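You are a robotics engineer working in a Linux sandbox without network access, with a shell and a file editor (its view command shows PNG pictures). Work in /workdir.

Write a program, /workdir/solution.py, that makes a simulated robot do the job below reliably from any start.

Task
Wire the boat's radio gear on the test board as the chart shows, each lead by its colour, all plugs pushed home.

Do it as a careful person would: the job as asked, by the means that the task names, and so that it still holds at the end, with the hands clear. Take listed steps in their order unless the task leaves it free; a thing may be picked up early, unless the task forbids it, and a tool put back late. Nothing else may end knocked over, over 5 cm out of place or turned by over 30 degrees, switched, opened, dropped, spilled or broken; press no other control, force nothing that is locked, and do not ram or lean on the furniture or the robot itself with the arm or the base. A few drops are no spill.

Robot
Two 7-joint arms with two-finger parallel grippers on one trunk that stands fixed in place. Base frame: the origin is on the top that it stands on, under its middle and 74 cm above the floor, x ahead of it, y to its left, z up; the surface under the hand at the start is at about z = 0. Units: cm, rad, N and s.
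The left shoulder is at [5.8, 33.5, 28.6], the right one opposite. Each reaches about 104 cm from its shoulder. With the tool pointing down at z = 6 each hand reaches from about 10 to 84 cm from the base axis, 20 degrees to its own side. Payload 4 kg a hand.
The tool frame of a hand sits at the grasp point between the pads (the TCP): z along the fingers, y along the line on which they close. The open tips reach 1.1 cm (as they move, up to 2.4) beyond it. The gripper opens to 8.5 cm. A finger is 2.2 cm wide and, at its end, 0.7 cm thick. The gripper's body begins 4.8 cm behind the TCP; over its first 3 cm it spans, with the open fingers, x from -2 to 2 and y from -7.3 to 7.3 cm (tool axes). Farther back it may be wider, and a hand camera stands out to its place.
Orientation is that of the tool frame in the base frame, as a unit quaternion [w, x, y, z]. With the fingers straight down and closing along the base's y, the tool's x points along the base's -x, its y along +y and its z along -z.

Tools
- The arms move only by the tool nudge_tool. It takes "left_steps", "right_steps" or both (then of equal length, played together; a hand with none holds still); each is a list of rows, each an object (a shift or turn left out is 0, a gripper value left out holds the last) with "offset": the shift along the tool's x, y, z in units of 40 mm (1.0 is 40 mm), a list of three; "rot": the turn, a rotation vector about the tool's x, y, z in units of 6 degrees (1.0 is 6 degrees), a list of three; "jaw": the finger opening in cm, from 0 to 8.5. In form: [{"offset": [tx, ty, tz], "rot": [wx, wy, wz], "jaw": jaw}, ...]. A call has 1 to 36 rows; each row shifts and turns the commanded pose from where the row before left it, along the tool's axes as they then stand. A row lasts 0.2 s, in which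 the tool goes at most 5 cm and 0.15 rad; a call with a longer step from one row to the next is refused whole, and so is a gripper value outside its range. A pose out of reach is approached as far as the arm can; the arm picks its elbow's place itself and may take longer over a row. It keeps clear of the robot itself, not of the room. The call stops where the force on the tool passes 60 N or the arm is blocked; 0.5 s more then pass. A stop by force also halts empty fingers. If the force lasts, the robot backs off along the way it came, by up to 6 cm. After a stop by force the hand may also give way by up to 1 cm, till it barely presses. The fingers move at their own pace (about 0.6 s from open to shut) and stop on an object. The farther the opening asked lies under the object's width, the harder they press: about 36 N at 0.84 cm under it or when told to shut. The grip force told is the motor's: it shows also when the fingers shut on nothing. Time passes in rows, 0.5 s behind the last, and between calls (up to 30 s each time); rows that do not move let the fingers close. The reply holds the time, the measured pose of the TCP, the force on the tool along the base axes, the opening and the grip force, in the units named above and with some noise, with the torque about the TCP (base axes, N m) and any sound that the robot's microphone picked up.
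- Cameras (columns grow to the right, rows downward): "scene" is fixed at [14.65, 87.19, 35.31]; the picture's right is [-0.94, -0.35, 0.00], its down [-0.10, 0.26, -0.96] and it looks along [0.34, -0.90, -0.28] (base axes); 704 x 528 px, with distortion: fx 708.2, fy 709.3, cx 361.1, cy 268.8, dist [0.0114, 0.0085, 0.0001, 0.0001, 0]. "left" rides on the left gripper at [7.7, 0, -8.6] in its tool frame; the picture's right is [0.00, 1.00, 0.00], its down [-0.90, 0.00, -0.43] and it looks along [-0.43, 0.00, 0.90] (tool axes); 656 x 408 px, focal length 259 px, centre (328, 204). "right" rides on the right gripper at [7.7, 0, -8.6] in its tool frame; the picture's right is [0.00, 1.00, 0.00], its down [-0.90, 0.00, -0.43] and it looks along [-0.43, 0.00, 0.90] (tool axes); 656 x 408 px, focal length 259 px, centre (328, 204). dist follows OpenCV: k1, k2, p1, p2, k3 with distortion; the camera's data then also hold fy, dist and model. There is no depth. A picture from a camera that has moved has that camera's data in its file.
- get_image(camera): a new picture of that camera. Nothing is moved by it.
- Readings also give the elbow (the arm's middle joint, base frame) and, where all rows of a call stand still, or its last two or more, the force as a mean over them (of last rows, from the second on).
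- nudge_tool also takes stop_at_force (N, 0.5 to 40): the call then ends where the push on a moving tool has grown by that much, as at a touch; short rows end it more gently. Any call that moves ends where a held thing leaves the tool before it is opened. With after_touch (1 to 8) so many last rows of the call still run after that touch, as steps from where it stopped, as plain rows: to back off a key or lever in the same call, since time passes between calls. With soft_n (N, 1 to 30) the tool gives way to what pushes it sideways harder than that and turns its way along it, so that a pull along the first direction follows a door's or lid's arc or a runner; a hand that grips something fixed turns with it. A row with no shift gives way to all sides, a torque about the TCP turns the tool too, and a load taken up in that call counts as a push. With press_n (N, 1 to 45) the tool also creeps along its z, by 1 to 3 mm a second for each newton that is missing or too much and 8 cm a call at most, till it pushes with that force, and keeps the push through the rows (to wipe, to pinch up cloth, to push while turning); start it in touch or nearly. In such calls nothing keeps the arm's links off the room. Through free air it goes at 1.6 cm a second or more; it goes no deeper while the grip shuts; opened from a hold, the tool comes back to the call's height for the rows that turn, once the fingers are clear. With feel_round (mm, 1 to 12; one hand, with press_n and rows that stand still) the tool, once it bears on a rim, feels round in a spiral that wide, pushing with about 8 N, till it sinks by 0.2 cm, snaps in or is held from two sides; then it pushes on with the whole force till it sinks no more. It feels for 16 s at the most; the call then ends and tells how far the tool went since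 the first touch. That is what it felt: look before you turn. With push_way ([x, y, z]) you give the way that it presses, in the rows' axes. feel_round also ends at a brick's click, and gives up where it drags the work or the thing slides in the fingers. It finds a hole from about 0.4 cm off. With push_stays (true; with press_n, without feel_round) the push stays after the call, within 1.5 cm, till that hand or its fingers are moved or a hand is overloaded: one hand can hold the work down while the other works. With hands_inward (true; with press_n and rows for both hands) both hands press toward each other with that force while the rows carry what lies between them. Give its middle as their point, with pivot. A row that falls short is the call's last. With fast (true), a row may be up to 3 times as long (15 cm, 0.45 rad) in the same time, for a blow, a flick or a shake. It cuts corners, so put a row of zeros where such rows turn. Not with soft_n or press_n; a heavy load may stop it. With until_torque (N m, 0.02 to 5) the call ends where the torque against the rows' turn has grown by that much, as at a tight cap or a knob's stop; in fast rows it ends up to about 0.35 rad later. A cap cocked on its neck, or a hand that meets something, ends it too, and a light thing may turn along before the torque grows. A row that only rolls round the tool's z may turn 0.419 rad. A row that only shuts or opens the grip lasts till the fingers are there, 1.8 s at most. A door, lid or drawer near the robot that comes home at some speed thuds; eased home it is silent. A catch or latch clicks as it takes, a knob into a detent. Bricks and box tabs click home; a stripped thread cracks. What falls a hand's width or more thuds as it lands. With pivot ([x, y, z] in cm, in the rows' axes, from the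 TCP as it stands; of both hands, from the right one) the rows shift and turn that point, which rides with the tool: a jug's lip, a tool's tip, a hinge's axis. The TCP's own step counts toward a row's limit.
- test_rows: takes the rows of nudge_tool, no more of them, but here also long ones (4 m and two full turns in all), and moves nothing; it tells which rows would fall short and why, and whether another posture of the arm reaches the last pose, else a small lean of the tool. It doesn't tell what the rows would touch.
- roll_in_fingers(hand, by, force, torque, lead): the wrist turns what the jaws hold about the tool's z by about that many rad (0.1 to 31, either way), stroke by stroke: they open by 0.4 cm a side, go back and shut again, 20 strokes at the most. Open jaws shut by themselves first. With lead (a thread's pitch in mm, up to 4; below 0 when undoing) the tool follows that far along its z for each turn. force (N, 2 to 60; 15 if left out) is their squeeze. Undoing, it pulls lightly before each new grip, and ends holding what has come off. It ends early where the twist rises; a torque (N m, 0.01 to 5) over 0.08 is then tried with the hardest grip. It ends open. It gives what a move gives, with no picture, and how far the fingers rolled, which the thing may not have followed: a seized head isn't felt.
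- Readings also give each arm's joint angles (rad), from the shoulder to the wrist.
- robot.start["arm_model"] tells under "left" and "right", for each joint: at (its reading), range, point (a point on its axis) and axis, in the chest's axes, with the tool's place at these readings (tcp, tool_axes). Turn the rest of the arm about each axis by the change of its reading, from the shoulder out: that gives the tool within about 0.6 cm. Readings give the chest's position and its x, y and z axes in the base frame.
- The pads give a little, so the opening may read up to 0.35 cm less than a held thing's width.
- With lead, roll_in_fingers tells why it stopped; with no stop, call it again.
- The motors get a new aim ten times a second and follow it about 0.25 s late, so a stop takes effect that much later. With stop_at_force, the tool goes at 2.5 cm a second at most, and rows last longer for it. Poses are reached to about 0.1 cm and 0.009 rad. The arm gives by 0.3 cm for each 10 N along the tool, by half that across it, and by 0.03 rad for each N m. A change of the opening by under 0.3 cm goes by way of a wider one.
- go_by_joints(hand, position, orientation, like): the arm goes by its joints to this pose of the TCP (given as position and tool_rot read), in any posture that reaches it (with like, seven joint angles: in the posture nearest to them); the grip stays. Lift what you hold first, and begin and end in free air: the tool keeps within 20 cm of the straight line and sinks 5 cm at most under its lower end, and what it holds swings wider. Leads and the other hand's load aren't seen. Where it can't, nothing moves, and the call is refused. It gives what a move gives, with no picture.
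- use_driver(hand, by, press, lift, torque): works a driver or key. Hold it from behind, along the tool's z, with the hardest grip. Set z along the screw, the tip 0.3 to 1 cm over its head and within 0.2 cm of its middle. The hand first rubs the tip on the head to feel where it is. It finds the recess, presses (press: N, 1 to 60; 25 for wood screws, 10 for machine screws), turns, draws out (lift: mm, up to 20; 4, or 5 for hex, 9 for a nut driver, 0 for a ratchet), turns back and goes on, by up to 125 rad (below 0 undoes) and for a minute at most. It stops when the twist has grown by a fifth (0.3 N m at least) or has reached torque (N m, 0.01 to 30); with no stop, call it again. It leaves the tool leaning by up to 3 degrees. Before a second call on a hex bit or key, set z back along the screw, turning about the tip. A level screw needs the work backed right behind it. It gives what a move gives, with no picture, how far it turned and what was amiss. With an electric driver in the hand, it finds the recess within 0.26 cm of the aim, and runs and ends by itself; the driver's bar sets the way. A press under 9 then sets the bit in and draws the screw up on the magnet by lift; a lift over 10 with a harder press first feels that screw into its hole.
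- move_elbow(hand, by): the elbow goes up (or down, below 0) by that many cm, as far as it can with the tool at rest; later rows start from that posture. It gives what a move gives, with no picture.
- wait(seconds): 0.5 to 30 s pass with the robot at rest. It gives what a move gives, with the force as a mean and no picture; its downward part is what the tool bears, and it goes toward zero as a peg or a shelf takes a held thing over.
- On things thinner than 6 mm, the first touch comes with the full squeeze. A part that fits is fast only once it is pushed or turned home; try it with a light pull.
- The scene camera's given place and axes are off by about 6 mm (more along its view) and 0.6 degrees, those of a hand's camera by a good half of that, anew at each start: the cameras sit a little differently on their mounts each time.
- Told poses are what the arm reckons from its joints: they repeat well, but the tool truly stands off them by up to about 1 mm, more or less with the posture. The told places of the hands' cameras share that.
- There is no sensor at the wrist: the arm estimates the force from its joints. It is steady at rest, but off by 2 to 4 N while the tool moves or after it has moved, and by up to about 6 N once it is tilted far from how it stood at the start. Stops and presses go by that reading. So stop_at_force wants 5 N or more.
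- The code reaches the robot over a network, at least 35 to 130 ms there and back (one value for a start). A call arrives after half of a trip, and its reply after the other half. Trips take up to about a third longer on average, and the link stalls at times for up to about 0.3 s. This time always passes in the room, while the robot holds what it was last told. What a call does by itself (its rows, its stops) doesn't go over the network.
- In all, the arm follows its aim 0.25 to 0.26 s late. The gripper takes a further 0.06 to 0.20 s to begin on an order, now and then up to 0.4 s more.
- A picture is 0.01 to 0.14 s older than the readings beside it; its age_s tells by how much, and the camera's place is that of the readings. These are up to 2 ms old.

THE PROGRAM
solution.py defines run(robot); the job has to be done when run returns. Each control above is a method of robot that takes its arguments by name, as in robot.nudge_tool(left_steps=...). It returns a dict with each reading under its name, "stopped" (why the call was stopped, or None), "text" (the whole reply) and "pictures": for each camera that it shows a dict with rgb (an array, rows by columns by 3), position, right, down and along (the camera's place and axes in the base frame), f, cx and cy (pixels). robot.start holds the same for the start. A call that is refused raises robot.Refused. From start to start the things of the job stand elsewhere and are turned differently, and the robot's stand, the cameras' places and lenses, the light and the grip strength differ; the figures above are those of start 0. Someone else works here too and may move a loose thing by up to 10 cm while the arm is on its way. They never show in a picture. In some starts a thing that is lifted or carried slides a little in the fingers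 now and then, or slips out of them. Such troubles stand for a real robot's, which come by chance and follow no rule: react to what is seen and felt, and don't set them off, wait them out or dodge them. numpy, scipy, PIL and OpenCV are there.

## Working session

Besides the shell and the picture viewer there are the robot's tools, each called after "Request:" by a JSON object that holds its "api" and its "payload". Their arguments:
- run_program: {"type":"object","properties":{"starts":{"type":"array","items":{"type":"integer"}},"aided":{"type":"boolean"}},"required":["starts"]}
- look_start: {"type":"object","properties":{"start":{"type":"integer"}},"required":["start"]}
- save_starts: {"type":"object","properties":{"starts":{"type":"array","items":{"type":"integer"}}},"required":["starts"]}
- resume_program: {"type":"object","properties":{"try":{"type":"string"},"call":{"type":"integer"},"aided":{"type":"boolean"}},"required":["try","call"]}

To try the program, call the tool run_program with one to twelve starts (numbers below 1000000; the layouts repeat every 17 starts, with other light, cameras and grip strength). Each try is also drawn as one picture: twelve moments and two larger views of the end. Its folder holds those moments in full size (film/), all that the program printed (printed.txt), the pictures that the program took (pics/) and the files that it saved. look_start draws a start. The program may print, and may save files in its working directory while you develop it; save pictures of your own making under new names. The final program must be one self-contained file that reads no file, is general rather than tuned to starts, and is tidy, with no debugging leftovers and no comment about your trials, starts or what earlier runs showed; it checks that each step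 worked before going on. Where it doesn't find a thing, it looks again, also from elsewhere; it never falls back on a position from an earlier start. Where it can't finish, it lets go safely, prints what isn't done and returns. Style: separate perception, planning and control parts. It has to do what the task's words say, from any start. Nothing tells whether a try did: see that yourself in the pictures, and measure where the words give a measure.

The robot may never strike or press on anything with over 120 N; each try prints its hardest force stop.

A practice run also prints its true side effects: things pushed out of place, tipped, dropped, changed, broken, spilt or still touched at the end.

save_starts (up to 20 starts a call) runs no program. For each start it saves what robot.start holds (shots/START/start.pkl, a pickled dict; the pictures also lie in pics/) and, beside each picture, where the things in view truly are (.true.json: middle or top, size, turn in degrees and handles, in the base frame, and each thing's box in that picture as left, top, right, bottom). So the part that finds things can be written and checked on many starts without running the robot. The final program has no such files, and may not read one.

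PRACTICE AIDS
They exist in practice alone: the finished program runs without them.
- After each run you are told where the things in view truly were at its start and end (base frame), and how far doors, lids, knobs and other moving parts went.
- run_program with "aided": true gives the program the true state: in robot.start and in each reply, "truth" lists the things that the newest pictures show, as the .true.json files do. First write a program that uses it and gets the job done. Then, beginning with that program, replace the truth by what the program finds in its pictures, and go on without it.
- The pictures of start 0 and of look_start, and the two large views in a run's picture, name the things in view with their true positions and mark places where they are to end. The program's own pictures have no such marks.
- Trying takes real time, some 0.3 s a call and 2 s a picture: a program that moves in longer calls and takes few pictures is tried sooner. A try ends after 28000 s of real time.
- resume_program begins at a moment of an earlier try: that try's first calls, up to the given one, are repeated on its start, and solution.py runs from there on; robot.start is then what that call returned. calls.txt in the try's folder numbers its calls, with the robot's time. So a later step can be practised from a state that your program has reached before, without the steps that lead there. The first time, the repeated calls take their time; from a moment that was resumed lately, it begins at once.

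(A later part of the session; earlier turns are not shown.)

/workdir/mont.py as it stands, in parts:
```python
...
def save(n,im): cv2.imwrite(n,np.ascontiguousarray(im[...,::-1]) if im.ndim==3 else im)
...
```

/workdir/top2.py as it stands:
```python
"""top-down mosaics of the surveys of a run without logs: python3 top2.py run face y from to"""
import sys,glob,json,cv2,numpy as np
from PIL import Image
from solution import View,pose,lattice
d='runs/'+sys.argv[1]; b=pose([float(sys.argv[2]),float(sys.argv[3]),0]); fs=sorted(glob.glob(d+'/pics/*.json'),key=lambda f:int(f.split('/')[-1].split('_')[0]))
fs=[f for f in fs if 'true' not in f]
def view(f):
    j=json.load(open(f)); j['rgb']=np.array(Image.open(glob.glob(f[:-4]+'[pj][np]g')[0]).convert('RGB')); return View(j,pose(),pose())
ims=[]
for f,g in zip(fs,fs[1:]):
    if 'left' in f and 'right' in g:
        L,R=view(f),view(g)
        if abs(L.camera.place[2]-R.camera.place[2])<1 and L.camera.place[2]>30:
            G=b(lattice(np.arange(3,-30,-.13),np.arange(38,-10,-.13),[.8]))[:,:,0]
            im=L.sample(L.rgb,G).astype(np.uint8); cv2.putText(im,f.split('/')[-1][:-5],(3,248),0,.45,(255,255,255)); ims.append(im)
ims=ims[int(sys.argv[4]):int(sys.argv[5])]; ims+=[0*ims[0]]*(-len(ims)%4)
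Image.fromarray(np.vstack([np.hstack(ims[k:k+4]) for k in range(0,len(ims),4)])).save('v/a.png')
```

```bash
cd /workdir && sed -n 961,1447p solution.py
```

```text
        wanted = np.clip(distance, self.WRIST_RANGE[0] - 1, self.WRIST_RANGE[1] + 1.5)
        return hand.shifted(unit(wrist * [1, 1, 0]) * (wanted - distance))

    def _rows(self, path, pace):
        rows, last = [], self.aim
        for goal in path:
            begin = np.concatenate([last.place, [self.yaw_of(last)], last.angles[1:]])
            change = np.concatenate([goal.place, [self.yaw_of(goal)], goal.angles[1:]]) - begin
            count = int(np.ceil(max(np.linalg.norm(change[:3]) / pace, np.linalg.norm(change[3:]) / 6.5) - 1e-3))
            for k in range(1, count + 1):
                values = begin + change * k / count
                hand = pose(values[:3], *values[3:])
                step = last.inverse() @ hand
                turn = Rotation.from_matrix(step.axes).as_rotvec(degrees=True)
                rows.append({"offset": (HAND_TO_TOOL @ step.place / 4).tolist(),
                             "rot": (HAND_TO_TOOL @ turn / 6).tolist()})
                last = hand
        return rows

    def _nudge(self, rows, **options):
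        """Play rows; tells whether they all ran."""
        try:
            self.reply = self.robot.nudge_tool(**{f"{self.name}_steps": rows}, **options)
        except self.robot.Refused as refusal:
            self.aim = self.hand
            raise Setback(f"a move was refused ({refusal})") from refusal
        self.snaps += "snap" in str(self.reply.get("heard"))
        self.pops += "pop" in str(self.reply.get("heard"))
        complete = not self.reply["stopped"] and "out of reach" not in self.reply["text"]
        if not complete:
            self.aim = self.hand
        return complete

    def try_move(self, *path, pace=4.0, jaw=None, settle=0, **options):
        """Go through these hand poses at so many cm a row; tells whether the hand got there."""
        rows = self._rows(path, pace) + [{} for _ in range(settle)] or [{}]
        if jaw is not None:
            rows[0]["jaw"] = jaw
        self.aim = path[-1]
        arrived = all(self._nudge(rows[k:k + 36], **options) for k in range(0, len(rows), 36))
        if "out of reach" in self.reply["text"]:
            self.missed.append(path[-1])
        error = self.aim.inverse() @ self.hand
        if settle and (np.linalg.norm(error.place) > 0.14 or abs(error.angles).max() > 0.7):
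            self.aim = self.hand
        return arrived

    def move(self, *path, **options):
        if not self.try_move(*path, **options):
            raise Setback(self.reply["stopped"] or "a pose was out of reach")

    def set_jaw(self, opening):
        self._nudge([{"jaw": opening}, {}, {}])

    def feel_ahead(self, way, force):
        """Push along a base direction, feeling round for a hole."""
        self._nudge([{}, {}, {}], press_n=force, feel_round=4, push_way=(HAND_TO_TOOL @ (way @ self.aim.axes)).tolist())
        self.aim = self.hand

    def ease_posture(self):
        """Bring the elbow up and unwind the wrist, if the joints have strayed."""
        joints = self.reading("joint angles")
        if joints[1] > 0 and abs(joints[0]) < 2 and abs(joints[4]) < 1.3 and joints[6] > 1:
            return
        easy = pose([38, 26 * self.side, 32])
        self.try_move(self.aim.at_height(32), easy, settle=1)
        try:
            self.reply = self.robot.go_by_joints(hand=self.name, position=easy.place.tolist(),
                                                 orientation=[0, 0, 1, 0], like=self.EASY_POSTURE)
            self.aim = self.hand
        except self.robot.Refused:
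            return


# ======================================================================================
# Control: the job
# ======================================================================================

CARRY_HEIGHT = 7.2                              # of the TCP: the fingers pass over seated plugs
HOVER_HEIGHT = 8.0
STAND_OFF = 2.7                                 # of a plug from its seat, when both are looked at
OVERSHOOT = 1.5                                 # aimed beyond a seat, so that the force ends the push
CORD_PULL = 12                                  # the most that a carried plug's cord may resist
MOST_ROUNDS = 60                                # of looking and moving one plug
MOST_IDLE_ROUNDS = 4                            # in a row, with no plug found to move
HOME_GAPS = (0.14, 0.14, 0.2, 0.26)             # seen gap that passes, by how often the plug was snapped in
CLEAR_FIND, FAIR_FIND, FAINT_FIND = 1.65, 1.3, 1.0      # the least scores of a plug in the pictures
OUTLOOKS = (                                    # the hands' (back, aside, height), how far over the board to search
    ((7, 12, 30), -0.3, CLEAR_FIND), ((4, 24, 28), -0.3, CLEAR_FIND), ((11, 14, 33), -0.3, FAIR_FIND),
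    ((1, 15, 27), -0.3, FAIR_FIND), ((-1, 12, 33), 8.0, FAIR_FIND), ((5, 26, 34), -0.3, FAIR_FIND),
    ((7, 11, 25), -0.3, FAINT_FIND), ((3, 19, 26), -0.3, FAINT_FIND))


class Job:
    """Looks, plans and moves in turn, and keeps what is known of the board and the leads."""

    def __init__(self, robot):
        self.robot = robot
        self.arms = [Arm(robot, "left"), Arm(robot, "right")]
        self.board = None
        self.wiring = {}                        # socket: colour of its lead
        self.seated = set()                     # sockets that have their plug home
        self.snapped = []                       # the socket of each snap so far
        self.tries = []                         # (plug, grip) of each step so far
        self.spots = None                       # places of the board's frame where a plug can be laid

    # ---- getting ready

    def make_room_for(self, arm):
        """Take the other hand up and out to its own side."""
        other = next(each for each in self.arms if each is not arm)
        aside = pose([38, 46 * other.side, 30], 25 * other.side, -10)
        other.move(other.aim.at_height(max(other.aim.place[2], 18)), aside)

    def find_board(self):
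        for x, y in ((33, 26), (26, 20), (38, 36), (33, 8)):
            for arm in self.arms:
                self.make_room_for(arm)
                arm.try_move(pose([x, y * arm.side, 24]), jaw=JAW_WIDE, settle=2)
                self.board = rough_board(arm.look())
                if self.board:
                    return
        raise Setback("the test board was not found")

    def calibrate(self, arm):
        """Show the arm's camera the sockets from several sides."""
        self.make_room_for(arm)
        views = []
        for distance in (17.5, 16.5, 19.5):
            for along, yaw, pitch in ((16, 0, 12), (14, 35, 5), (8, 0, -8), (2, -30, 5), (0, 0, 18), (-7, 20, 12)):
                hand = self.board @ pose([0, along * arm.side, SOCKET_HEIGHT], yaw * arm.side, pitch)
                arm.try_move(hand @ pose(-CAMERA_ON_HAND - distance * CAMERA_AXIS), jaw=JAW_WIDE, settle=3)
                views.append(arm.look())
            result = calibrate(views, self.board)
            if result:
                arm.mount, arm.board = result
                self.board = pose(arm.board.place * [1, 1, 0], arm.board.angles[0])
                return
        raise Setback("the sockets were not found")

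    def read_chart(self):
        for outlook, arm in itertools.product(((-2, 6, 38), (3, 1, 35), (3, 11, 35), (-7, 6, 41)), self.arms[::-1]):
            self.make_room_for(arm)
            arm.try_move(self.board @ pose(outlook, 0, 38), jaw=JAW_WIDE, settle=2)
            self.wiring = read_chart(arm.look(), self.board) or {}
            if self.wiring:
                return
        raise Setback("the chart could not be read")

    def find_spots(self):
        spots = lattice(np.arange(-23, -4.9, 1.5), np.arange(-30, 45, 1.5), [BODY[2]]).reshape(-1, 3)
        hands = [grip_pose(self.board @ pose(spot), False, 0) for spot in spots]
        self.spots = spots[[min(arm.strain(hand) for arm in self.arms) < -1 for hand in hands], :2]

    # ---- looking

    def open_sockets(self):
        """The sockets of the chart that have no plug home yet."""
        return [socket for socket in self.wiring if socket not in self.seated]

    def seats(self, colour=None):
        """The poses of the plugs that are home, of one lead or of all."""
        return tuple(seat_pose(self.board, socket) for socket, wanted in self.wiring.items()
                     if socket in self.seated and colour in (None, wanted))

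    def raise_hands(self, back=7, aside=12, height=30):
        for arm in sorted(self.arms, key=lambda each: each.aim.place[1] * each.side):
            arm.ease_posture()
            arm.try_move(arm.aim.at_height(max(arm.aim.place[2], 14)),
                         self.board @ pose([-back, 2 + aside * arm.side, height], 0, -15), jaw=JAW_WIDE, settle=2)

    def survey(self):
        """Look over the table with both hands, from more places if need be, and give the layout."""
        best, best_views = [], None
        for count, (outlook, depth, least_score) in enumerate(OUTLOOKS):
            self.raise_hands(*outlook)
            views = [arm.look() for arm in self.arms]
            plugs = find_plugs(views, self.board, (-33, depth), (-42, 52), COLOURS, least_score)
            loose = []
            for colour in COLOURS:
                seats = self.seats(colour)
                loose += [plug for plug in plugs if plug.colour == colour and
                          all(plug.distance(seat) > 1.5 for seat in seats)][:2 - len(seats)]
            if not best_views or len(loose) > len(best):
                best, best_views = loose, views
            if len(best) + len(self.seated) == len(self.wiring) or (best and count >= 2):
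                break
        clutter = find_clutter(best_views, self.board, (-28, -1), (-35, 50), 0.3)
        return Layout(self.board, self.wiring, self.seated, best, clutter, self.spots, [plug for plug, _ in self.tries])

    def look_from(self, arm, eye):
        """A picture looking down from this place of the board's frame."""
        hands = [self.board @ pose(eye, yaw * arm.side, pitch) @ pose(-CAMERA_ON_HAND)
                 for pitch in ((-10, -20, -30) if eye[0] < -7 else (-20, -30)) for yaw in (0, -35)]
        arm.try_move(arm.within_reach(min(hands, key=lambda hand: max(arm.strain(hand), 0))), jaw=JAW_WIDE, settle=2)
        return arm.look()

    def side_views(self, arm, plug):
        """Two close pictures from above, from either side of a plug."""
        height = (19, 24, 21)[len(self.earlier_tries(plug)) % 3]
        level = pose(plug.pose.place, plug.pose.angles[0])
        eyes = [self.board.local(level([0, side * height / 3, 0])) for side in (arm.side, -arm.side)]
        back = max(0, *(x + 4 for x, _, _ in eyes))
        return [self.look_from(arm, [x - back, y, height]) for x, y, _ in eyes]

    def look_for_crossings(self, one, other):
        """The upper colours where the cords behind two plugs cross, from back to front."""
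        tails = np.array([self.board.local(plug.pose([-11, 0, 0])) for plug in (one, other)])
        if np.linalg.norm(tails[0] - tails[1]) > 9 or tails[0, 1] - tails[1, 1] > 2:
            return []
        x, y, _ = tails.mean(axis=0)
        middle = self.board @ pose([x, y, 0])
        arm = max(self.arms, key=lambda each: middle.place[1] * each.side)
        self.make_room_for(arm)
        return upper_cords(self.look_from(arm, [x, y, 20]), middle, (one.colour, other.colour))

    def inspect(self):
        """Look closely along the sockets, and note which plugs are home."""
        for arm in sorted(self.arms, key=lambda each: each.aim.place[1] * each.side):
            self.make_room_for(arm)
            views = {y: self.look_from(arm, [-5, y, 21]) for y in ((20, 11) if arm.side > 0 else (-5, -16))}
            for socket, colour in self.wiring.items():
                near = [view for y, view in views.items() if abs(y - SOCKETS[socket][0]) < 7]
                if not near:
                    continue
                widest_gap = HOME_GAPS[min(self.snapped.count(socket), len(HOME_GAPS) - 1)]
                if is_home(colour, seat_pose(arm.board, socket), near, widest_gap):
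                    self.seated.add(socket)
                else:
                    self.seated.discard(socket)

    def surroundings(self, plug, reach):
        """The ranges of x and y round a plug in the board's frame, short of the units."""
        x, y, _ = self.board.local(plug.pose.place)
        return (x - reach, min(x + reach, max(-0.3, x + 1))), (y - reach, y + reach)

    # ---- moving one plug

    def earlier_tries(self, plug):
        """The grips, if it came to one, of the tries that began with the plug about where it is now."""
        return [grip for earlier, grip in self.tries
                if earlier.colour == plug.colour and plug.distance(earlier.pose) < 2]

    def choose_arm(self, arms, plug, goal):
        """The arm, whether it takes the plug from the pin's side, and how far it leans."""
        options = []
        for arm, reverse, lean in itertools.product(arms, (False, True), (0, 12, -6, -15, -25, -35)):
            at_plug, at_goal = (arm.strain(grip_pose(spot @ pose([FIRM_HOLDS[0], 0, 0]), reverse, lean))
                                for spot in (plug.pose, goal))
            direct = not reverse and lean > -10 and at_goal < 0
            cost = max(at_plug, at_goal) / 2 if direct else 50 + at_plug / 2
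            options.append((cost + 20 * reverse + abs(lean) + 100 * max(at_plug, 0), arm, reverse, lean))
        return min(options, key=lambda option: option[0])[1:]

    def measure(self, arm, plug, goal):
        """Measure a plug from close by, ending over it.  Gives the plug and the ways to take it."""
        again = len(self.earlier_tries(plug))
        least_score = (CLEAR_FIND, FAIR_FIND, FAINT_FIND)[min(again, 2)]
        views = self.side_views(arm, plug)
        nearby = find_plugs(views, self.board, *self.surroundings(plug, 4), [plug.colour], least_score)
        nearby = [each for each in nearby if all(each.distance(seat) > 1 for seat in self.seats())]
        if not nearby:
            raise Setback("the plug is no longer where it was seen")
        plug = min(nearby, key=lambda each: max(each.distance(plug.pose), 1.5))
        _, reverse, lean = self.choose_arm([arm], plug, goal)
        hover = grip_pose(plug.pose, reverse, lean)
        arm.move(hover.at_height(max(HOVER_HEIGHT, hover.place[2] + 3)), settle=2)
        views.append(arm.look())
        if likeness(plug.colour, [plug.pose], views[-1:])[0] < 0.4 and not again:
            raise Setback("the plug has moved")
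        plug, _ = fit_plug(plug, views)
        clutter = find_clutter(views, self.board, *self.surroundings(plug, 11), 0.15)
        return plug, plan_grips(plug, reverse, lean, clutter, arm.board, self.seats())

    def choose_grip(self, arm, plug, options):
        """The cheapest grip, counting against those that were tried in vain or strain the arm."""
        if not options:
            raise Setback("there is no room for the fingers")
        tried = np.array([grip.along for grip in self.earlier_tries(plug) if grip])
        costs = [cost + 0.7 * ramp(abs(tried - grip.along), 1.3, 0).sum() + max(arm.strain(grip.hand), 0)
                 for cost, grip in options]
        return options[np.argmin(costs)][1]

    def pick_up(self, arm, plug, grip):
        """Take a plug and lift it clear.  Gives its pose in the hand."""
        arm.move(grip.hand.at_height(arm.aim.place[2]), jaw=grip.opening, settle=3)
        arm.move(grip.hand, pace=0.5, stop_at_force=12)
        arm.set_jaw(JAW_SHUT)
        least, most = (1.1, 1.6) if grip.firm else (0.1, 2.0)
        if not least < arm.reading("grip_width") < most:
            raise Setback("the fingers did not close on the plug")
        held = arm.hand.inverse() @ plug.pose
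        if grip.along > BOOT_END:
            held = pose(held.place * [1, 0, 1], 180 * round(held.angles[0] / 180), held.angles[1])
        path = [arm.aim]
        if grip.retreat:
            backward = -unit(arm.aim.axes[:, 0] * [1, 1, 0]) * np.sign(held.axes[0, 0])
            path.append(arm.within_reach(arm.aim.shifted(backward * grip.retreat + [0, 0, 0.3])))
        x, _, z = arm.board.local(Plug(plug.colour, path[-1] @ held).tip)
        if x > -0.6 and z < UNIT_TOP:
            path.append(path[-1].shifted(-arm.board.axes[:, 0] * (x + 1)))
        self.carry(arm, *path, path[-1].at_height(max(CARRY_HEIGHT, path[-1].place[2] + 1.5)))
        return held

    def carry(self, arm, *path):
        """Move the held plug along a path, stopping if its cord is caught."""
        arrived = arm.try_move(*path, pace=1, stop_at_force=CORD_PULL)
        if not arm.holding:
            raise Setback("the plug slipped out of the fingers")
        if not arrived:
            raise Setback("the plug could not be carried all the way")

    def lay_down(self, arm, held, spots):
        """Put the held plug on the first of these spots that the arm reaches."""
        hand = min((spot @ held.inverse() for spot in spots), key=lambda each: max(arm.strain(each), 0))
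        hand = hand.at_height(max(hand.place[2], FINGER_REACH + 0.15) + 0.1)
        height = max(CARRY_HEIGHT, arm.aim.place[2])
        self.carry(arm, arm.aim.at_height(height), hand.at_height(height))
        arm.try_move(hand, pace=0.5, stop_at_force=7)

    def line_up(self, arm, colour, held, socket):
        """Bring the held plug before its socket and look at both.

        Gives the hand's pose that will have the plug home, or None if the plug sits badly in the fingers.
        """
        seat = seat_pose(arm.board, socket)
        before = seat @ pose([-STAND_OFF, 0, 0]) @ held.inverse()
        if abs(held.angles[0]) > 90 or before.angles[1] < -10 or arm.strain(seat @ held.inverse()) > 1:
            return None
        self.carry(arm, before.at_height(arm.aim.place[2]))
        arm.move(before, pace=1, settle=2)
        view = arm.look()
        plug = measure_held(Plug(colour, arm.hand @ held), view)
        if plug is None:
            return None
        pixel = find_socket(view, arm.board, socket, 0.3)
        if pixel is not None:
            seat = seat @ pose(seat.local(view.on_level(pixel, seat.place[2])) * [0, 1, 0])
        home = seat @ plug.pose.inverse() @ arm.hand
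        if home.angles[1] < -12 or seat.local(home([FINGER_HALF_WIDTH, 0, -FINGER_REACH]))[0] > BODY[0]:
            return None
        return home

    def push_home(self, arm, colour, home):
        """Push the lined-up plug into its socket; tells whether it snapped home."""
        way, pin, snaps = arm.board.axes[:, 0], PIN_LENGTH[colour], arm.snaps

        def gap():
            return (home.place - arm.hand.place) @ way

        def push(force, line):
            beyond = (home.place - line.place) @ way + OVERSHOOT
            arm.try_move(line.shifted(way * beyond), pace=0.16, stop_at_force=force)

        arm.move(home.shifted(-way * STAND_OFF), home.shifted(-way * (pin + 0.4)), pace=0.5, settle=2)
        push(18, home)
        short = arm.snaps == snaps or gap() > 0.03
        if arm.snaps == snaps and gap() > 0.65:
            arm.move(home.shifted(-way * (gap() + 0.3)), pace=0.5, settle=1)
            arm.feel_ahead(way, 9)
        if short and gap() < pin - 0.15:
            push(30 if arm.snaps == snaps else 20, arm.aim)
        done = arm.snaps > snaps and gap() < 0.4
        arm.move(arm.hand if done else arm.hand.shifted(-way * (STAND_OFF - gap())), pace=0.5, settle=1)
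        return done

    def let_go(self, arm):
        if arm.reading("grasp_force") > 3:
            arm.set_jaw(arm.reading("grip_width") + 0.8)
        arm.try_move(arm.aim.at_height(max(arm.aim.place[2], 11)), pace=1.5, settle=1)

    def move_plug(self, layout, plug, goal, socket):
        """Take a plug to its goal: a socket or a spot on the table.

        A plug that can't be pushed home as it is held is laid where it is easier to take.
        """
        arm, grip = self.choose_arm(self.arms, plug, goal)[0], None
        try:
            self.make_room_for(arm)
            measured, options = self.measure(arm, plug, goal)
            grip = self.choose_grip(arm, plug, options)
            held = self.pick_up(arm, measured, grip)
            home = self.line_up(arm, plug.colour, held, socket) if socket and grip.firm else None
            if home and self.push_home(arm, plug.colour, home):
                self.seated.add(socket)
                self.snapped.append(socket)
            elif socket:
                here = (arm.hand @ held).place
                toward = goal([-7, 0, 0]) - here
                nearer = here + unit(toward) * min(np.linalg.norm(toward), 8)
                self.lay_down(arm, held, layout.resting_spots(plug, nearer))
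            else:
                self.lay_down(arm, held, [goal] + layout.resting_spots(plug, goal.place))
        except Setback:
            if grip and arm.holding:
                arm.try_move(grip.hand.at_height(arm.aim.place[2]), pace=1, stop_at_force=CORD_PULL)
                arm.try_move(arm.aim.at_height(grip.hand.place[2]), pace=0.5, stop_at_force=7)
            raise
        finally:
            self.tries.append((plug, grip))
            self.let_go(arm)

    # ---- the whole job

    def get_ready(self):
        for arm in self.arms:
            arm.try_move(pose([40, 28 * arm.side, 31]))
        for arm in self.arms:
            arm.ease_posture()
        self.find_board()
        for arm in self.arms:
            self.calibrate(arm)
        self.read_chart()
        self.find_spots()

    def attempt(self, layout, step):
        """Carry out a step; tells whether it went through."""
        try:
            self.move_plug(layout, *step)
        except Setback as setback:
            print(f"The {step[0].colour} lead needs another look: {setback}.")
            return False
        return True

    def unhook_leads(self):
        """Part loose leads that lie hooked through each other.

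        Their inner plugs are laid side by side, and then each in turn is lifted over the other.
        """
        layout = self.survey()
        for left, right in layout.neighbours():
            if left not in layout.ends or right not in layout.ends:
                continue
            uppers = self.look_for_crossings(layout.ends[left], layout.ends[right])
            if not uppers or uppers[0] == uppers[-1]:
                continue
            under, over, side = (left, right, 1) if uppers[0] == self.wiring[left] else (right, left, -1)
            moves = [(under, over), (over, under), (under, over)]
            for _ in range(2 * len(moves)):
                if moves and {left, right} <= set(layout.ends):
                    if self.attempt(layout, layout.step_beside(*moves[0], side)):
                        del moves[0]
                    layout = self.survey()

    def wire_leads(self):
        """Move one plug after another, until all are seen to be home."""
        idle_rounds = pops_checked = 0
        for _ in range(MOST_ROUNDS):
            idle_rounds += 1
            try:
                layout = self.survey()
                step = layout.next_step()
                if step:
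                    idle_rounds = 0
                    self.attempt(layout, step)
                pops = sum(arm.pops for arm in self.arms)
                if not step or not self.open_sockets() or pops > pops_checked:
                    self.inspect()
                    pops_checked = pops
                    if not self.open_sockets():
                        return
            except Setback as setback:
                print(f"The board needs another look: {setback}.")
            if idle_rounds >= MOST_IDLE_ROUNDS:
                raise Setback("the remaining plugs were not found")
        raise Setback("too many steps have failed")

    def withdraw(self):
        """Take both hands up and away from the gear."""
        try:
            self.raise_hands()
        except Setback as setback:
            print(f"The hands could not be taken clear: {setback}.")


def run(robot):
    job = Job(robot)
    try:
        job.get_ready()
        job.unhook_leads()
        job.wire_leads()
    except Setback as setback:
        print(f"The wiring is not finished: {setback}.")
        for socket in job.open_sockets():
            print(f"Not done: the {job.wiring[socket]} lead is not home in {' '.join(socket)}.")
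    if job.board:
        job.withdraw()
```

```bash
cd /workdir && head -c 1500 runs/021_start417/calls.txt; echo; for r in 021_start417 021_start91457 020_start422; do echo "== $r"; grep -n -i "row 12\|row 11" runs/$r/calls.txt | cut -c1-330 | head -20; done; ls runs/021_start417/pics | tail -8
```

```text
1 1.6 s nudge_tool
2 2.5 s nudge_tool
3 4.3 s nudge_tool
4 5.8 s nudge_tool
5 5.9 s get_image
6 6.8 s nudge_tool
7 9.2 s nudge_tool
8 9.2 s get_image
9 11.6 s nudge_tool
10 11.7 s get_image
11 14.1 s nudge_tool
12 14.1 s get_image
13 16.5 s nudge_tool
14 16.6 s get_image
15 18.9 s nudge_tool
16 19.0 s get_image
17 21.0 s nudge_tool
18 21.1 s get_image
19 28.2 s nudge_tool
20 31.1 s nudge_tool
21 31.2 s get_image
22 33.6 s nudge_tool
23 33.6 s get_image
24 36.0 s nudge_tool
25 36.1 s get_image
26 38.4 s nudge_tool
27 38.5 s get_image
28 40.9 s nudge_tool
29 41.0 s get_image
30 42.9 s nudge_tool
31 43.0 s get_image
32 46.3 s nudge_tool
33 48.6 s nudge_tool
34 48.7 s get_image
35 55.2 s nudge_tool
36 58.4 s nudge_tool
37 58.5 s get_image
38 58.6 s get_image
39 63.4 s nudge_tool
40 65.8 s nudge_tool
41 65.8 s get_image
42 68.3 s nudge_tool
43 72.2 s nudge_tool
44 72.2 s get_image
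45 72.3 s get_image
46 77.6 s nudge_tool
47 80.2 s nudge_tool
48 80.3 s get_image
49 82.1 s nudge_tool
50 82.1 s get_image
51 84.6 s nudge_tool
52 84.7 s get_image
53 86.5 s nudge_tool
54 89.5 s nudge_tool
55 90.9 s nudge_tool
56 93.4 s nudge_tool
57 95.9 s nudge_tool
58 98.3 s nudge_tool
59 99.9 s nudge_tool
60 101.8 s nudge_tool
61 104.8 s nudge_tool
62 108.8 s nudge_tool
63 108.8 s get_image
64 108.9 s get_image
65 113.3 s nudge_tool
66 115.7 s nudge_tool
67 115.8 s get_image
68 117.6 s nudge_tool
69 117.7 s get_image
70 119.4 s nudge_tool
71 119.4 s get_image
72 121.2 s nudge_tool
73 124.2 s nudge_to
== 021_start417
== 021_start91457
== 020_start422
392_left.json
392_left.png
394_left.json
394_left.png
397_right.json
397_right.png
399_right.json
399_right.png
```

```bash
cd /workdir && cat > /tmp/ends.py <<'E'
import glob,sys
from PIL import Image, ImageDraw
runs=sorted(glob.glob('runs/%s_*'%sys.argv[1]))
W,H=640,300
out=Image.new('RGB',(W*3,H*4))
for k,r in enumerate(runs):
    im=Image.open(r+'/film.png').convert('RGB').crop((640,620,1280,920))
    ImageDraw.Draw(im).text((4,4),r,fill='white')
    out.paste(im,(W*(k%3),H*(k//3)))
out.save('v/ends_%s.png'%sys.argv[1])
E
python3 /tmp/ends.py 021; python3 /tmp/ends.py 020
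```

```text
(no output)
```

View /workdir/v/ends_021.png

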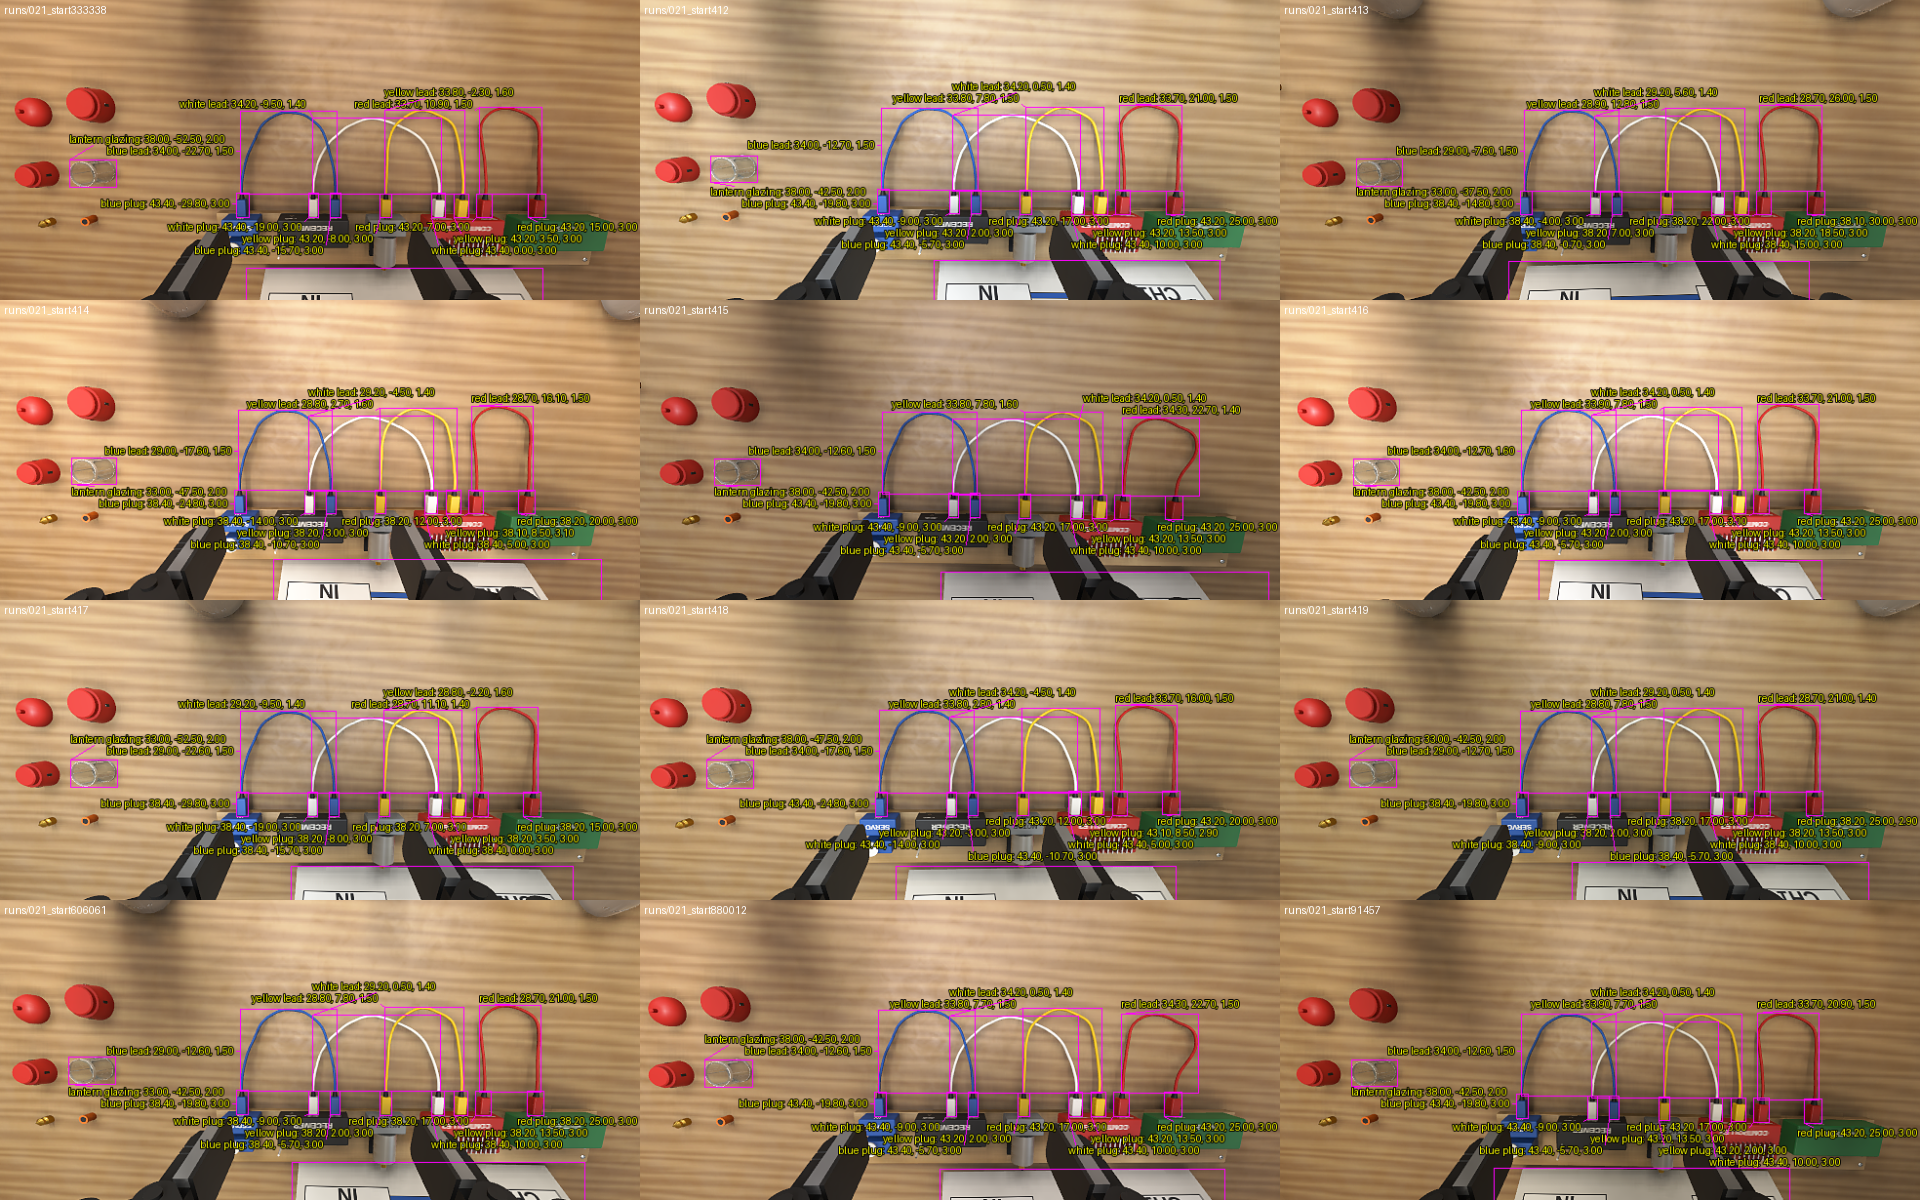

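View /workdir/v/ends_020.png

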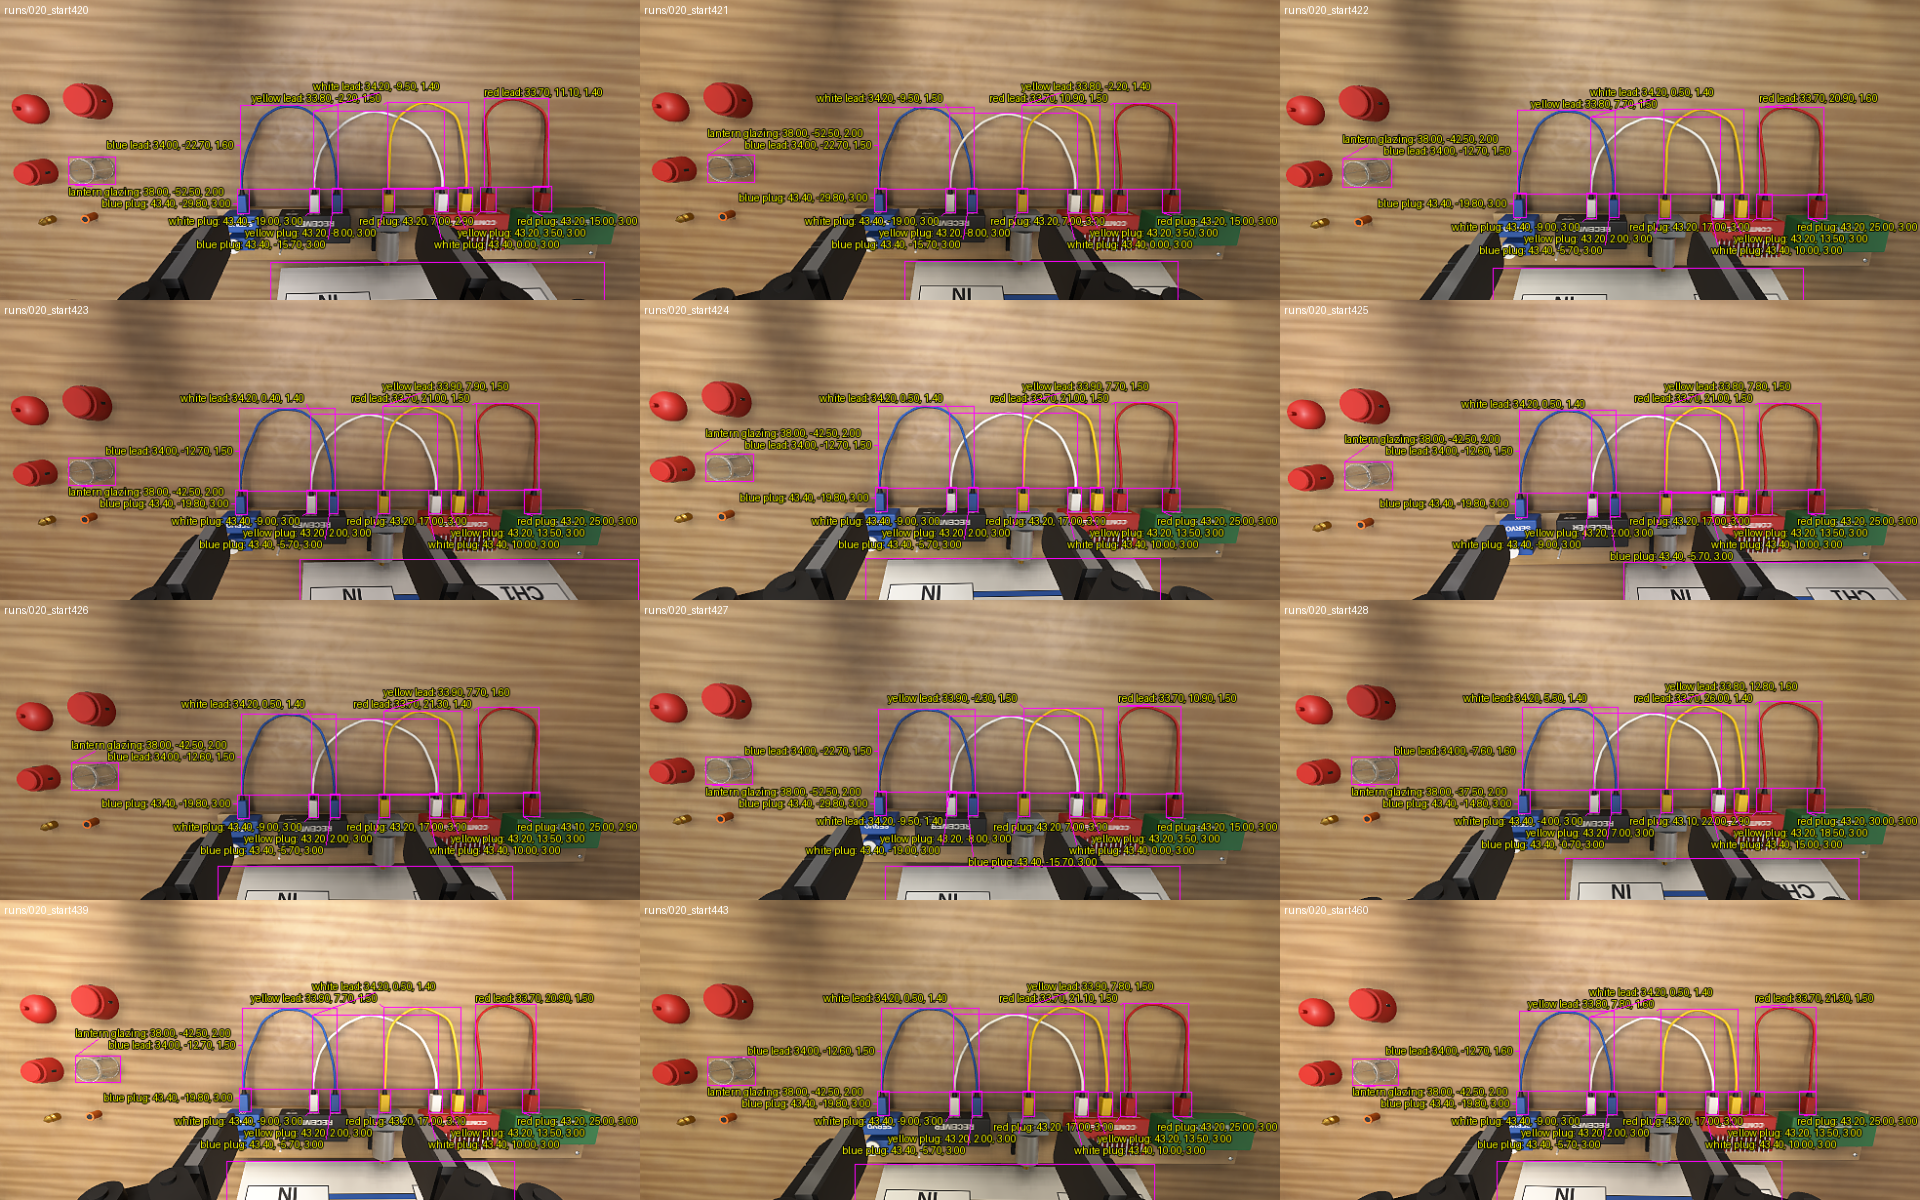

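```bash
cd /workdir && python3 top2.py 021_start417 39.5 -8 0 20
```

```text
(no output)
```

View /workdir/v/a.png

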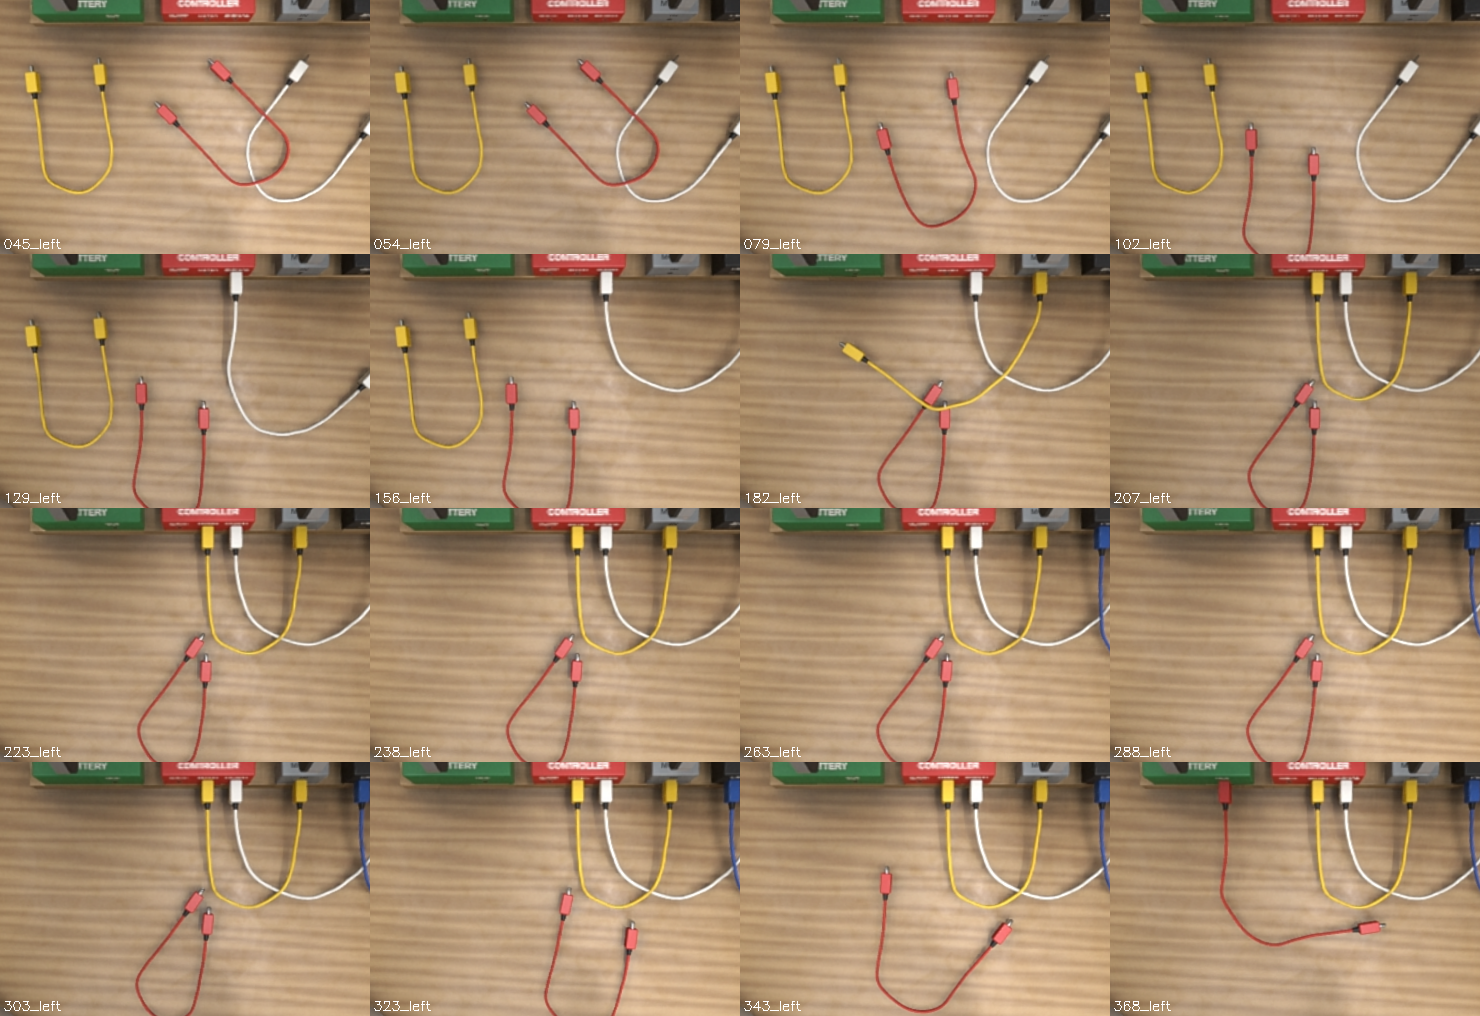

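```bash
cd /workdir && python3 top2.py 021_start91457 44.5 2 0 16; cp v/a.png v/b.png; ls runs/021_start417/pics | grep png | awk -F_ '$1>=205 && $1<=325' | tr '\n' ' '; echo; ls runs/021_start91457/pics | grep png | tr '\n' ' '; echo; cat replan.py; cat dev.py
```

```text
207_left.png 208_right.png 212_right.png 214_right.png 216_right.png 223_left.png 224_right.png 227_right.png 229_right.png 231_right.png 238_left.png 239_right.png 242_left.png 244_left.png 246_left.png 254_left.png 263_left.png 264_right.png 267_right.png 269_right.png 271_right.png 279_right.png 288_left.png 289_right.png 292_right.png 294_right.png 296_right.png 303_left.png 304_right.png 307_right.png 309_right.png 311_right.png 323_left.png 324_right.png 
000_left.png 000_right.png 000_scene.png 006_left.png 009_left.png 012_left.png 014_left.png 016_left.png 019_left.png 021_left.png 025_right.png 028_right.png 030_right.png 032_right.png 035_right.png 037_right.png 041_right.png 045_left.png 046_right.png 050_left.png 053_left.png 056_left.png 058_left.png 073_left.png 074_right.png 078_left.png 080_left.png 082_left.png 097_left.png 098_right.png 101_left.png 104_left.png 106_left.png 120_left.png 121_right.png 124_left.png 125_right.png 129_right.png 131_right.png 133_right.png 146_left.png 147_right.png 151_left.png 153_left.png 155_left.png 163_left.png 172_left.png 173_right.png 177_right.png 179_right.png 181_right.png 189_right.png 198_left.png 199_right.png 202_left.png 204_left.png 207_left.png 215_left.png 224_left.png 225_right.png 228_left.png 230_left.png 232_left.png 239_left.png 240_right.png 243_left.png 245_left.png 248_left.png 255_left.png 264_left.png 265_right.png 268_left.png 270_left.png 272_left.png 280_left.png 289_left.png 290_right.png 293_left.png 295_left.png 297_left.png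 305_left.png 313_left.png 314_right.png 318_left.png 320_left.png 322_left.png 329_left.png 338_left.png 339_right.png 342_right.png 344_right.png 346_right.png 354_right.png 362_right.png 364_right.png 367_left.png 369_left.png 
"""replan each logged step and show where the choice differs: python3 replan.py PAT"""
from ev import *
W={('BATTERY','OUT'):'red',('CONTROLLER','BATT'):'red',('CONTROLLER','MOTOR'):'yellow',('MOTOR','IN'):'yellow',('CONTROLLER','SIGNAL'):'white',('RECEIVER','CH2'):'white',('RECEIVER','CH1'):'blue',('SERVO','IN'):'blue'}
off.note=lambda *a:None
class Rb: start=load(0)
P=lambda m,i:pose([float(x) for x in m[i].split()],*[float(x) for x in m[i+1].split()])
for r in runs(sys.argv[1]):
    L=open(r.dir+'/log.txt').read().split('\n'); b=r.board(); b=pose(b.place*[1,1,0],b.angles[0]); job=Job(Rb); job.board=b; job.find_spots()
    for l in L:
        step=re.match(r"c\d+ v(\d+) t\d+ STEP (\w+) <(.*?)\|(.*?)> \('(\w+)', '(.*?)'\) (.*)",l)
        if not step: continue
        iv=int(step[1])
        plugs=[Plug(q[1],P(q,2)) for q in (re.match(r"c\d+ v%d t\d+ +survey (\w+) <(.*?)\|(.*?)>"%iv,x) for x in L) if q]
        seated={s for s in W if any(p.colour==W[s] and p.distance(seat_pose(b,s))<1.5 for p in plugs)}
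        if len(seated)%2==0: continue
        loose=[p for p in plugs if all(p.distance(seat_pose(b,s))>1.5 for s in seated)]
        lay=Layout(b,W,seated,loose,find_clutter([r.view(iv-1),r.view(iv)],b,(-28,-1),(-35,50),.3),job.spots,[])
        p,g,s=lay.next_step(); a=job.choose_arm(job.arms,p,g); a='%s %s %s'%(a[0].name,*a[1:])
        sn=[(q.colour,*lay.place(q).round().tolist()) for q in loose if lay.snagged(q)]
        if sn or p.colour!=step[2] or a!=step[7]: print(r.dir.split('start')[-1],iv,'was',step[2],step[5],step[7],'| now',p.colour,s and s[0],a,sn)


# ---------------- development wrapper
import pickle, time, traceback
DROP = 0
_LOG = open("log.txt", "w"); _CALLS = open("moves.txt", "w"); _VIEWS = []; _STATE = {"truth": None, "n": 0, "t": 0}; SCORES = {}
def _fmt(a):
    if isinstance(a, Pose): return "<%.2f %.2f %.2f|%.1f %.1f %.1f>" % (*a.place, *a.angles)
    if isinstance(a, np.ndarray): return "[" + " ".join("%.2f" % v for v in a.ravel()) + "]"
    if isinstance(a, (float, np.floating)): return "%.2f" % a
    return str(a)
def note(*a): print("c%d v%d t%d" % (_STATE["n"], len(_VIEWS) - 1, _STATE["t"]), *map(_fmt, a), file=_LOG, flush=True)
def _true(colour, p):
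    T = [t for t in _STATE["truth"] or [] if t["name"] == colour + " plug"]
    if not T: return None
    c = p([0.2 if colour in ("white", "blue") else 0, 0, 0])
    t = min(T, key=lambda t: np.linalg.norm(c - t["centre"]))
    return c - t["centre"], wrapped(t["yaw"] + 90), 90 - t["tilt"]
def note_plugs(tag, plugs):
    for p in plugs: note("  ", tag, p.colour, p.pose, SCORES.get(p), "err", *(_true(p.colour, p.pose) or ()))
def note_held(tag, arm, colour, held):
    _VIEWS[-1].update(tag=tag, colour=colour, held=(held.place, held.axes))
    note("  ", tag, held, arm.reading("grip_width"), "world", arm.hand @ held, "err", *(_true(colour, arm.hand @ held) or ()))
def record_view(arm):
    _VIEWS.append(dict(cam=arm.name, hand=(arm.hand.place, arm.hand.axes), mount=(arm.mount.place, arm.mount.axes), truth=_STATE["truth"], call=_STATE["n"], width=arm.reading("grip_width"), board=arm.board and (arm.board.place, arm.board.axes)))
class _Spy:
    def __init__(s, r): s.r = r; s.start = r.start; s.Refused = r.Refused; s.rng = np.random.default_rng(int(np.sum(r.start['pictures']['left']['rgb'])))
    def __getattr__(s, name):
        def call(**k):
            _STATE["n"] += 1
            key = [q for q in k if q.endswith("_steps")]
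            drop = DROP and key and k.get("stop_at_force") in (CORD_PULL, None) and _STATE.get(key[0]) and len(k[key[0]]) > 2 and k[key[0]][0].get("offset") and s.rng.random() < DROP
            if drop:
                rows = k[key[0]]; k = {key[0]: rows[:min(28, s.rng.integers(1, len(rows) + 1))] + [{"jaw": 2.6}, {}, {}, {}, {}, {}]}
                s.r.nudge_tool(**k); k = {key[0]: [{"jaw": 0}, {}]}
            L = getattr(s.r, name)(**k)
            if drop: L = dict(L, stopped="the held thing left the tool"); note("EVENT injected drop")
            for q in key: _STATE[q] = L[q[:-5] + "grasp_force"] > 3 and L[q[:-5] + "grip_width"] > 0.1
            _STATE["truth"] = L.get("truth"); _STATE["t"] = L.get("time", _STATE["t"])
            h = k.get("hand") or ("left" if "left_steps" in k else "right")
            if h + "_position" in L:
                w, x, y, z = L[h + "_tool_rot"]
                p = Pose(np.array(L[h + "_position"]), Rotation.from_quat([x, y, z, w]).as_matrix() @ HAND_TO_TOOL)
                extra = [l for l in L["text"].split("\n") if not l.startswith(("left_", "right_", "time", "chest", "stops so far")) and "allow a turn" not in l]
                print(_STATE["n"], L["time"], name[:5], h[0], _fmt(p), "F", L[h + "_wrist_force"], L[h + "_grip_width"], L[h + "_grasp_force"], "J", _fmt(np.array(L[h + "_joint angles"])), *extra, file=_CALLS, flush=True)
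                odd = [l for l in extra if "since the first touch" not in l and l != "heard: snap" and "it sank" not in l and "as much as was asked" not in l]
                if odd: note("EVENT", h, *[l[:130] for l in odd])
            return L
        return call
_run = run
def run(robot):
    t = time.time()
    try: _run(_Spy(robot))
    except Exception: note("CRASH", traceback.format_exc()); print("CRASH")
    note("END real", time.time() - t, "cpu", time.process_time())
    pickle.dump(_VIEWS, open("dev.pkl", "wb"))
```

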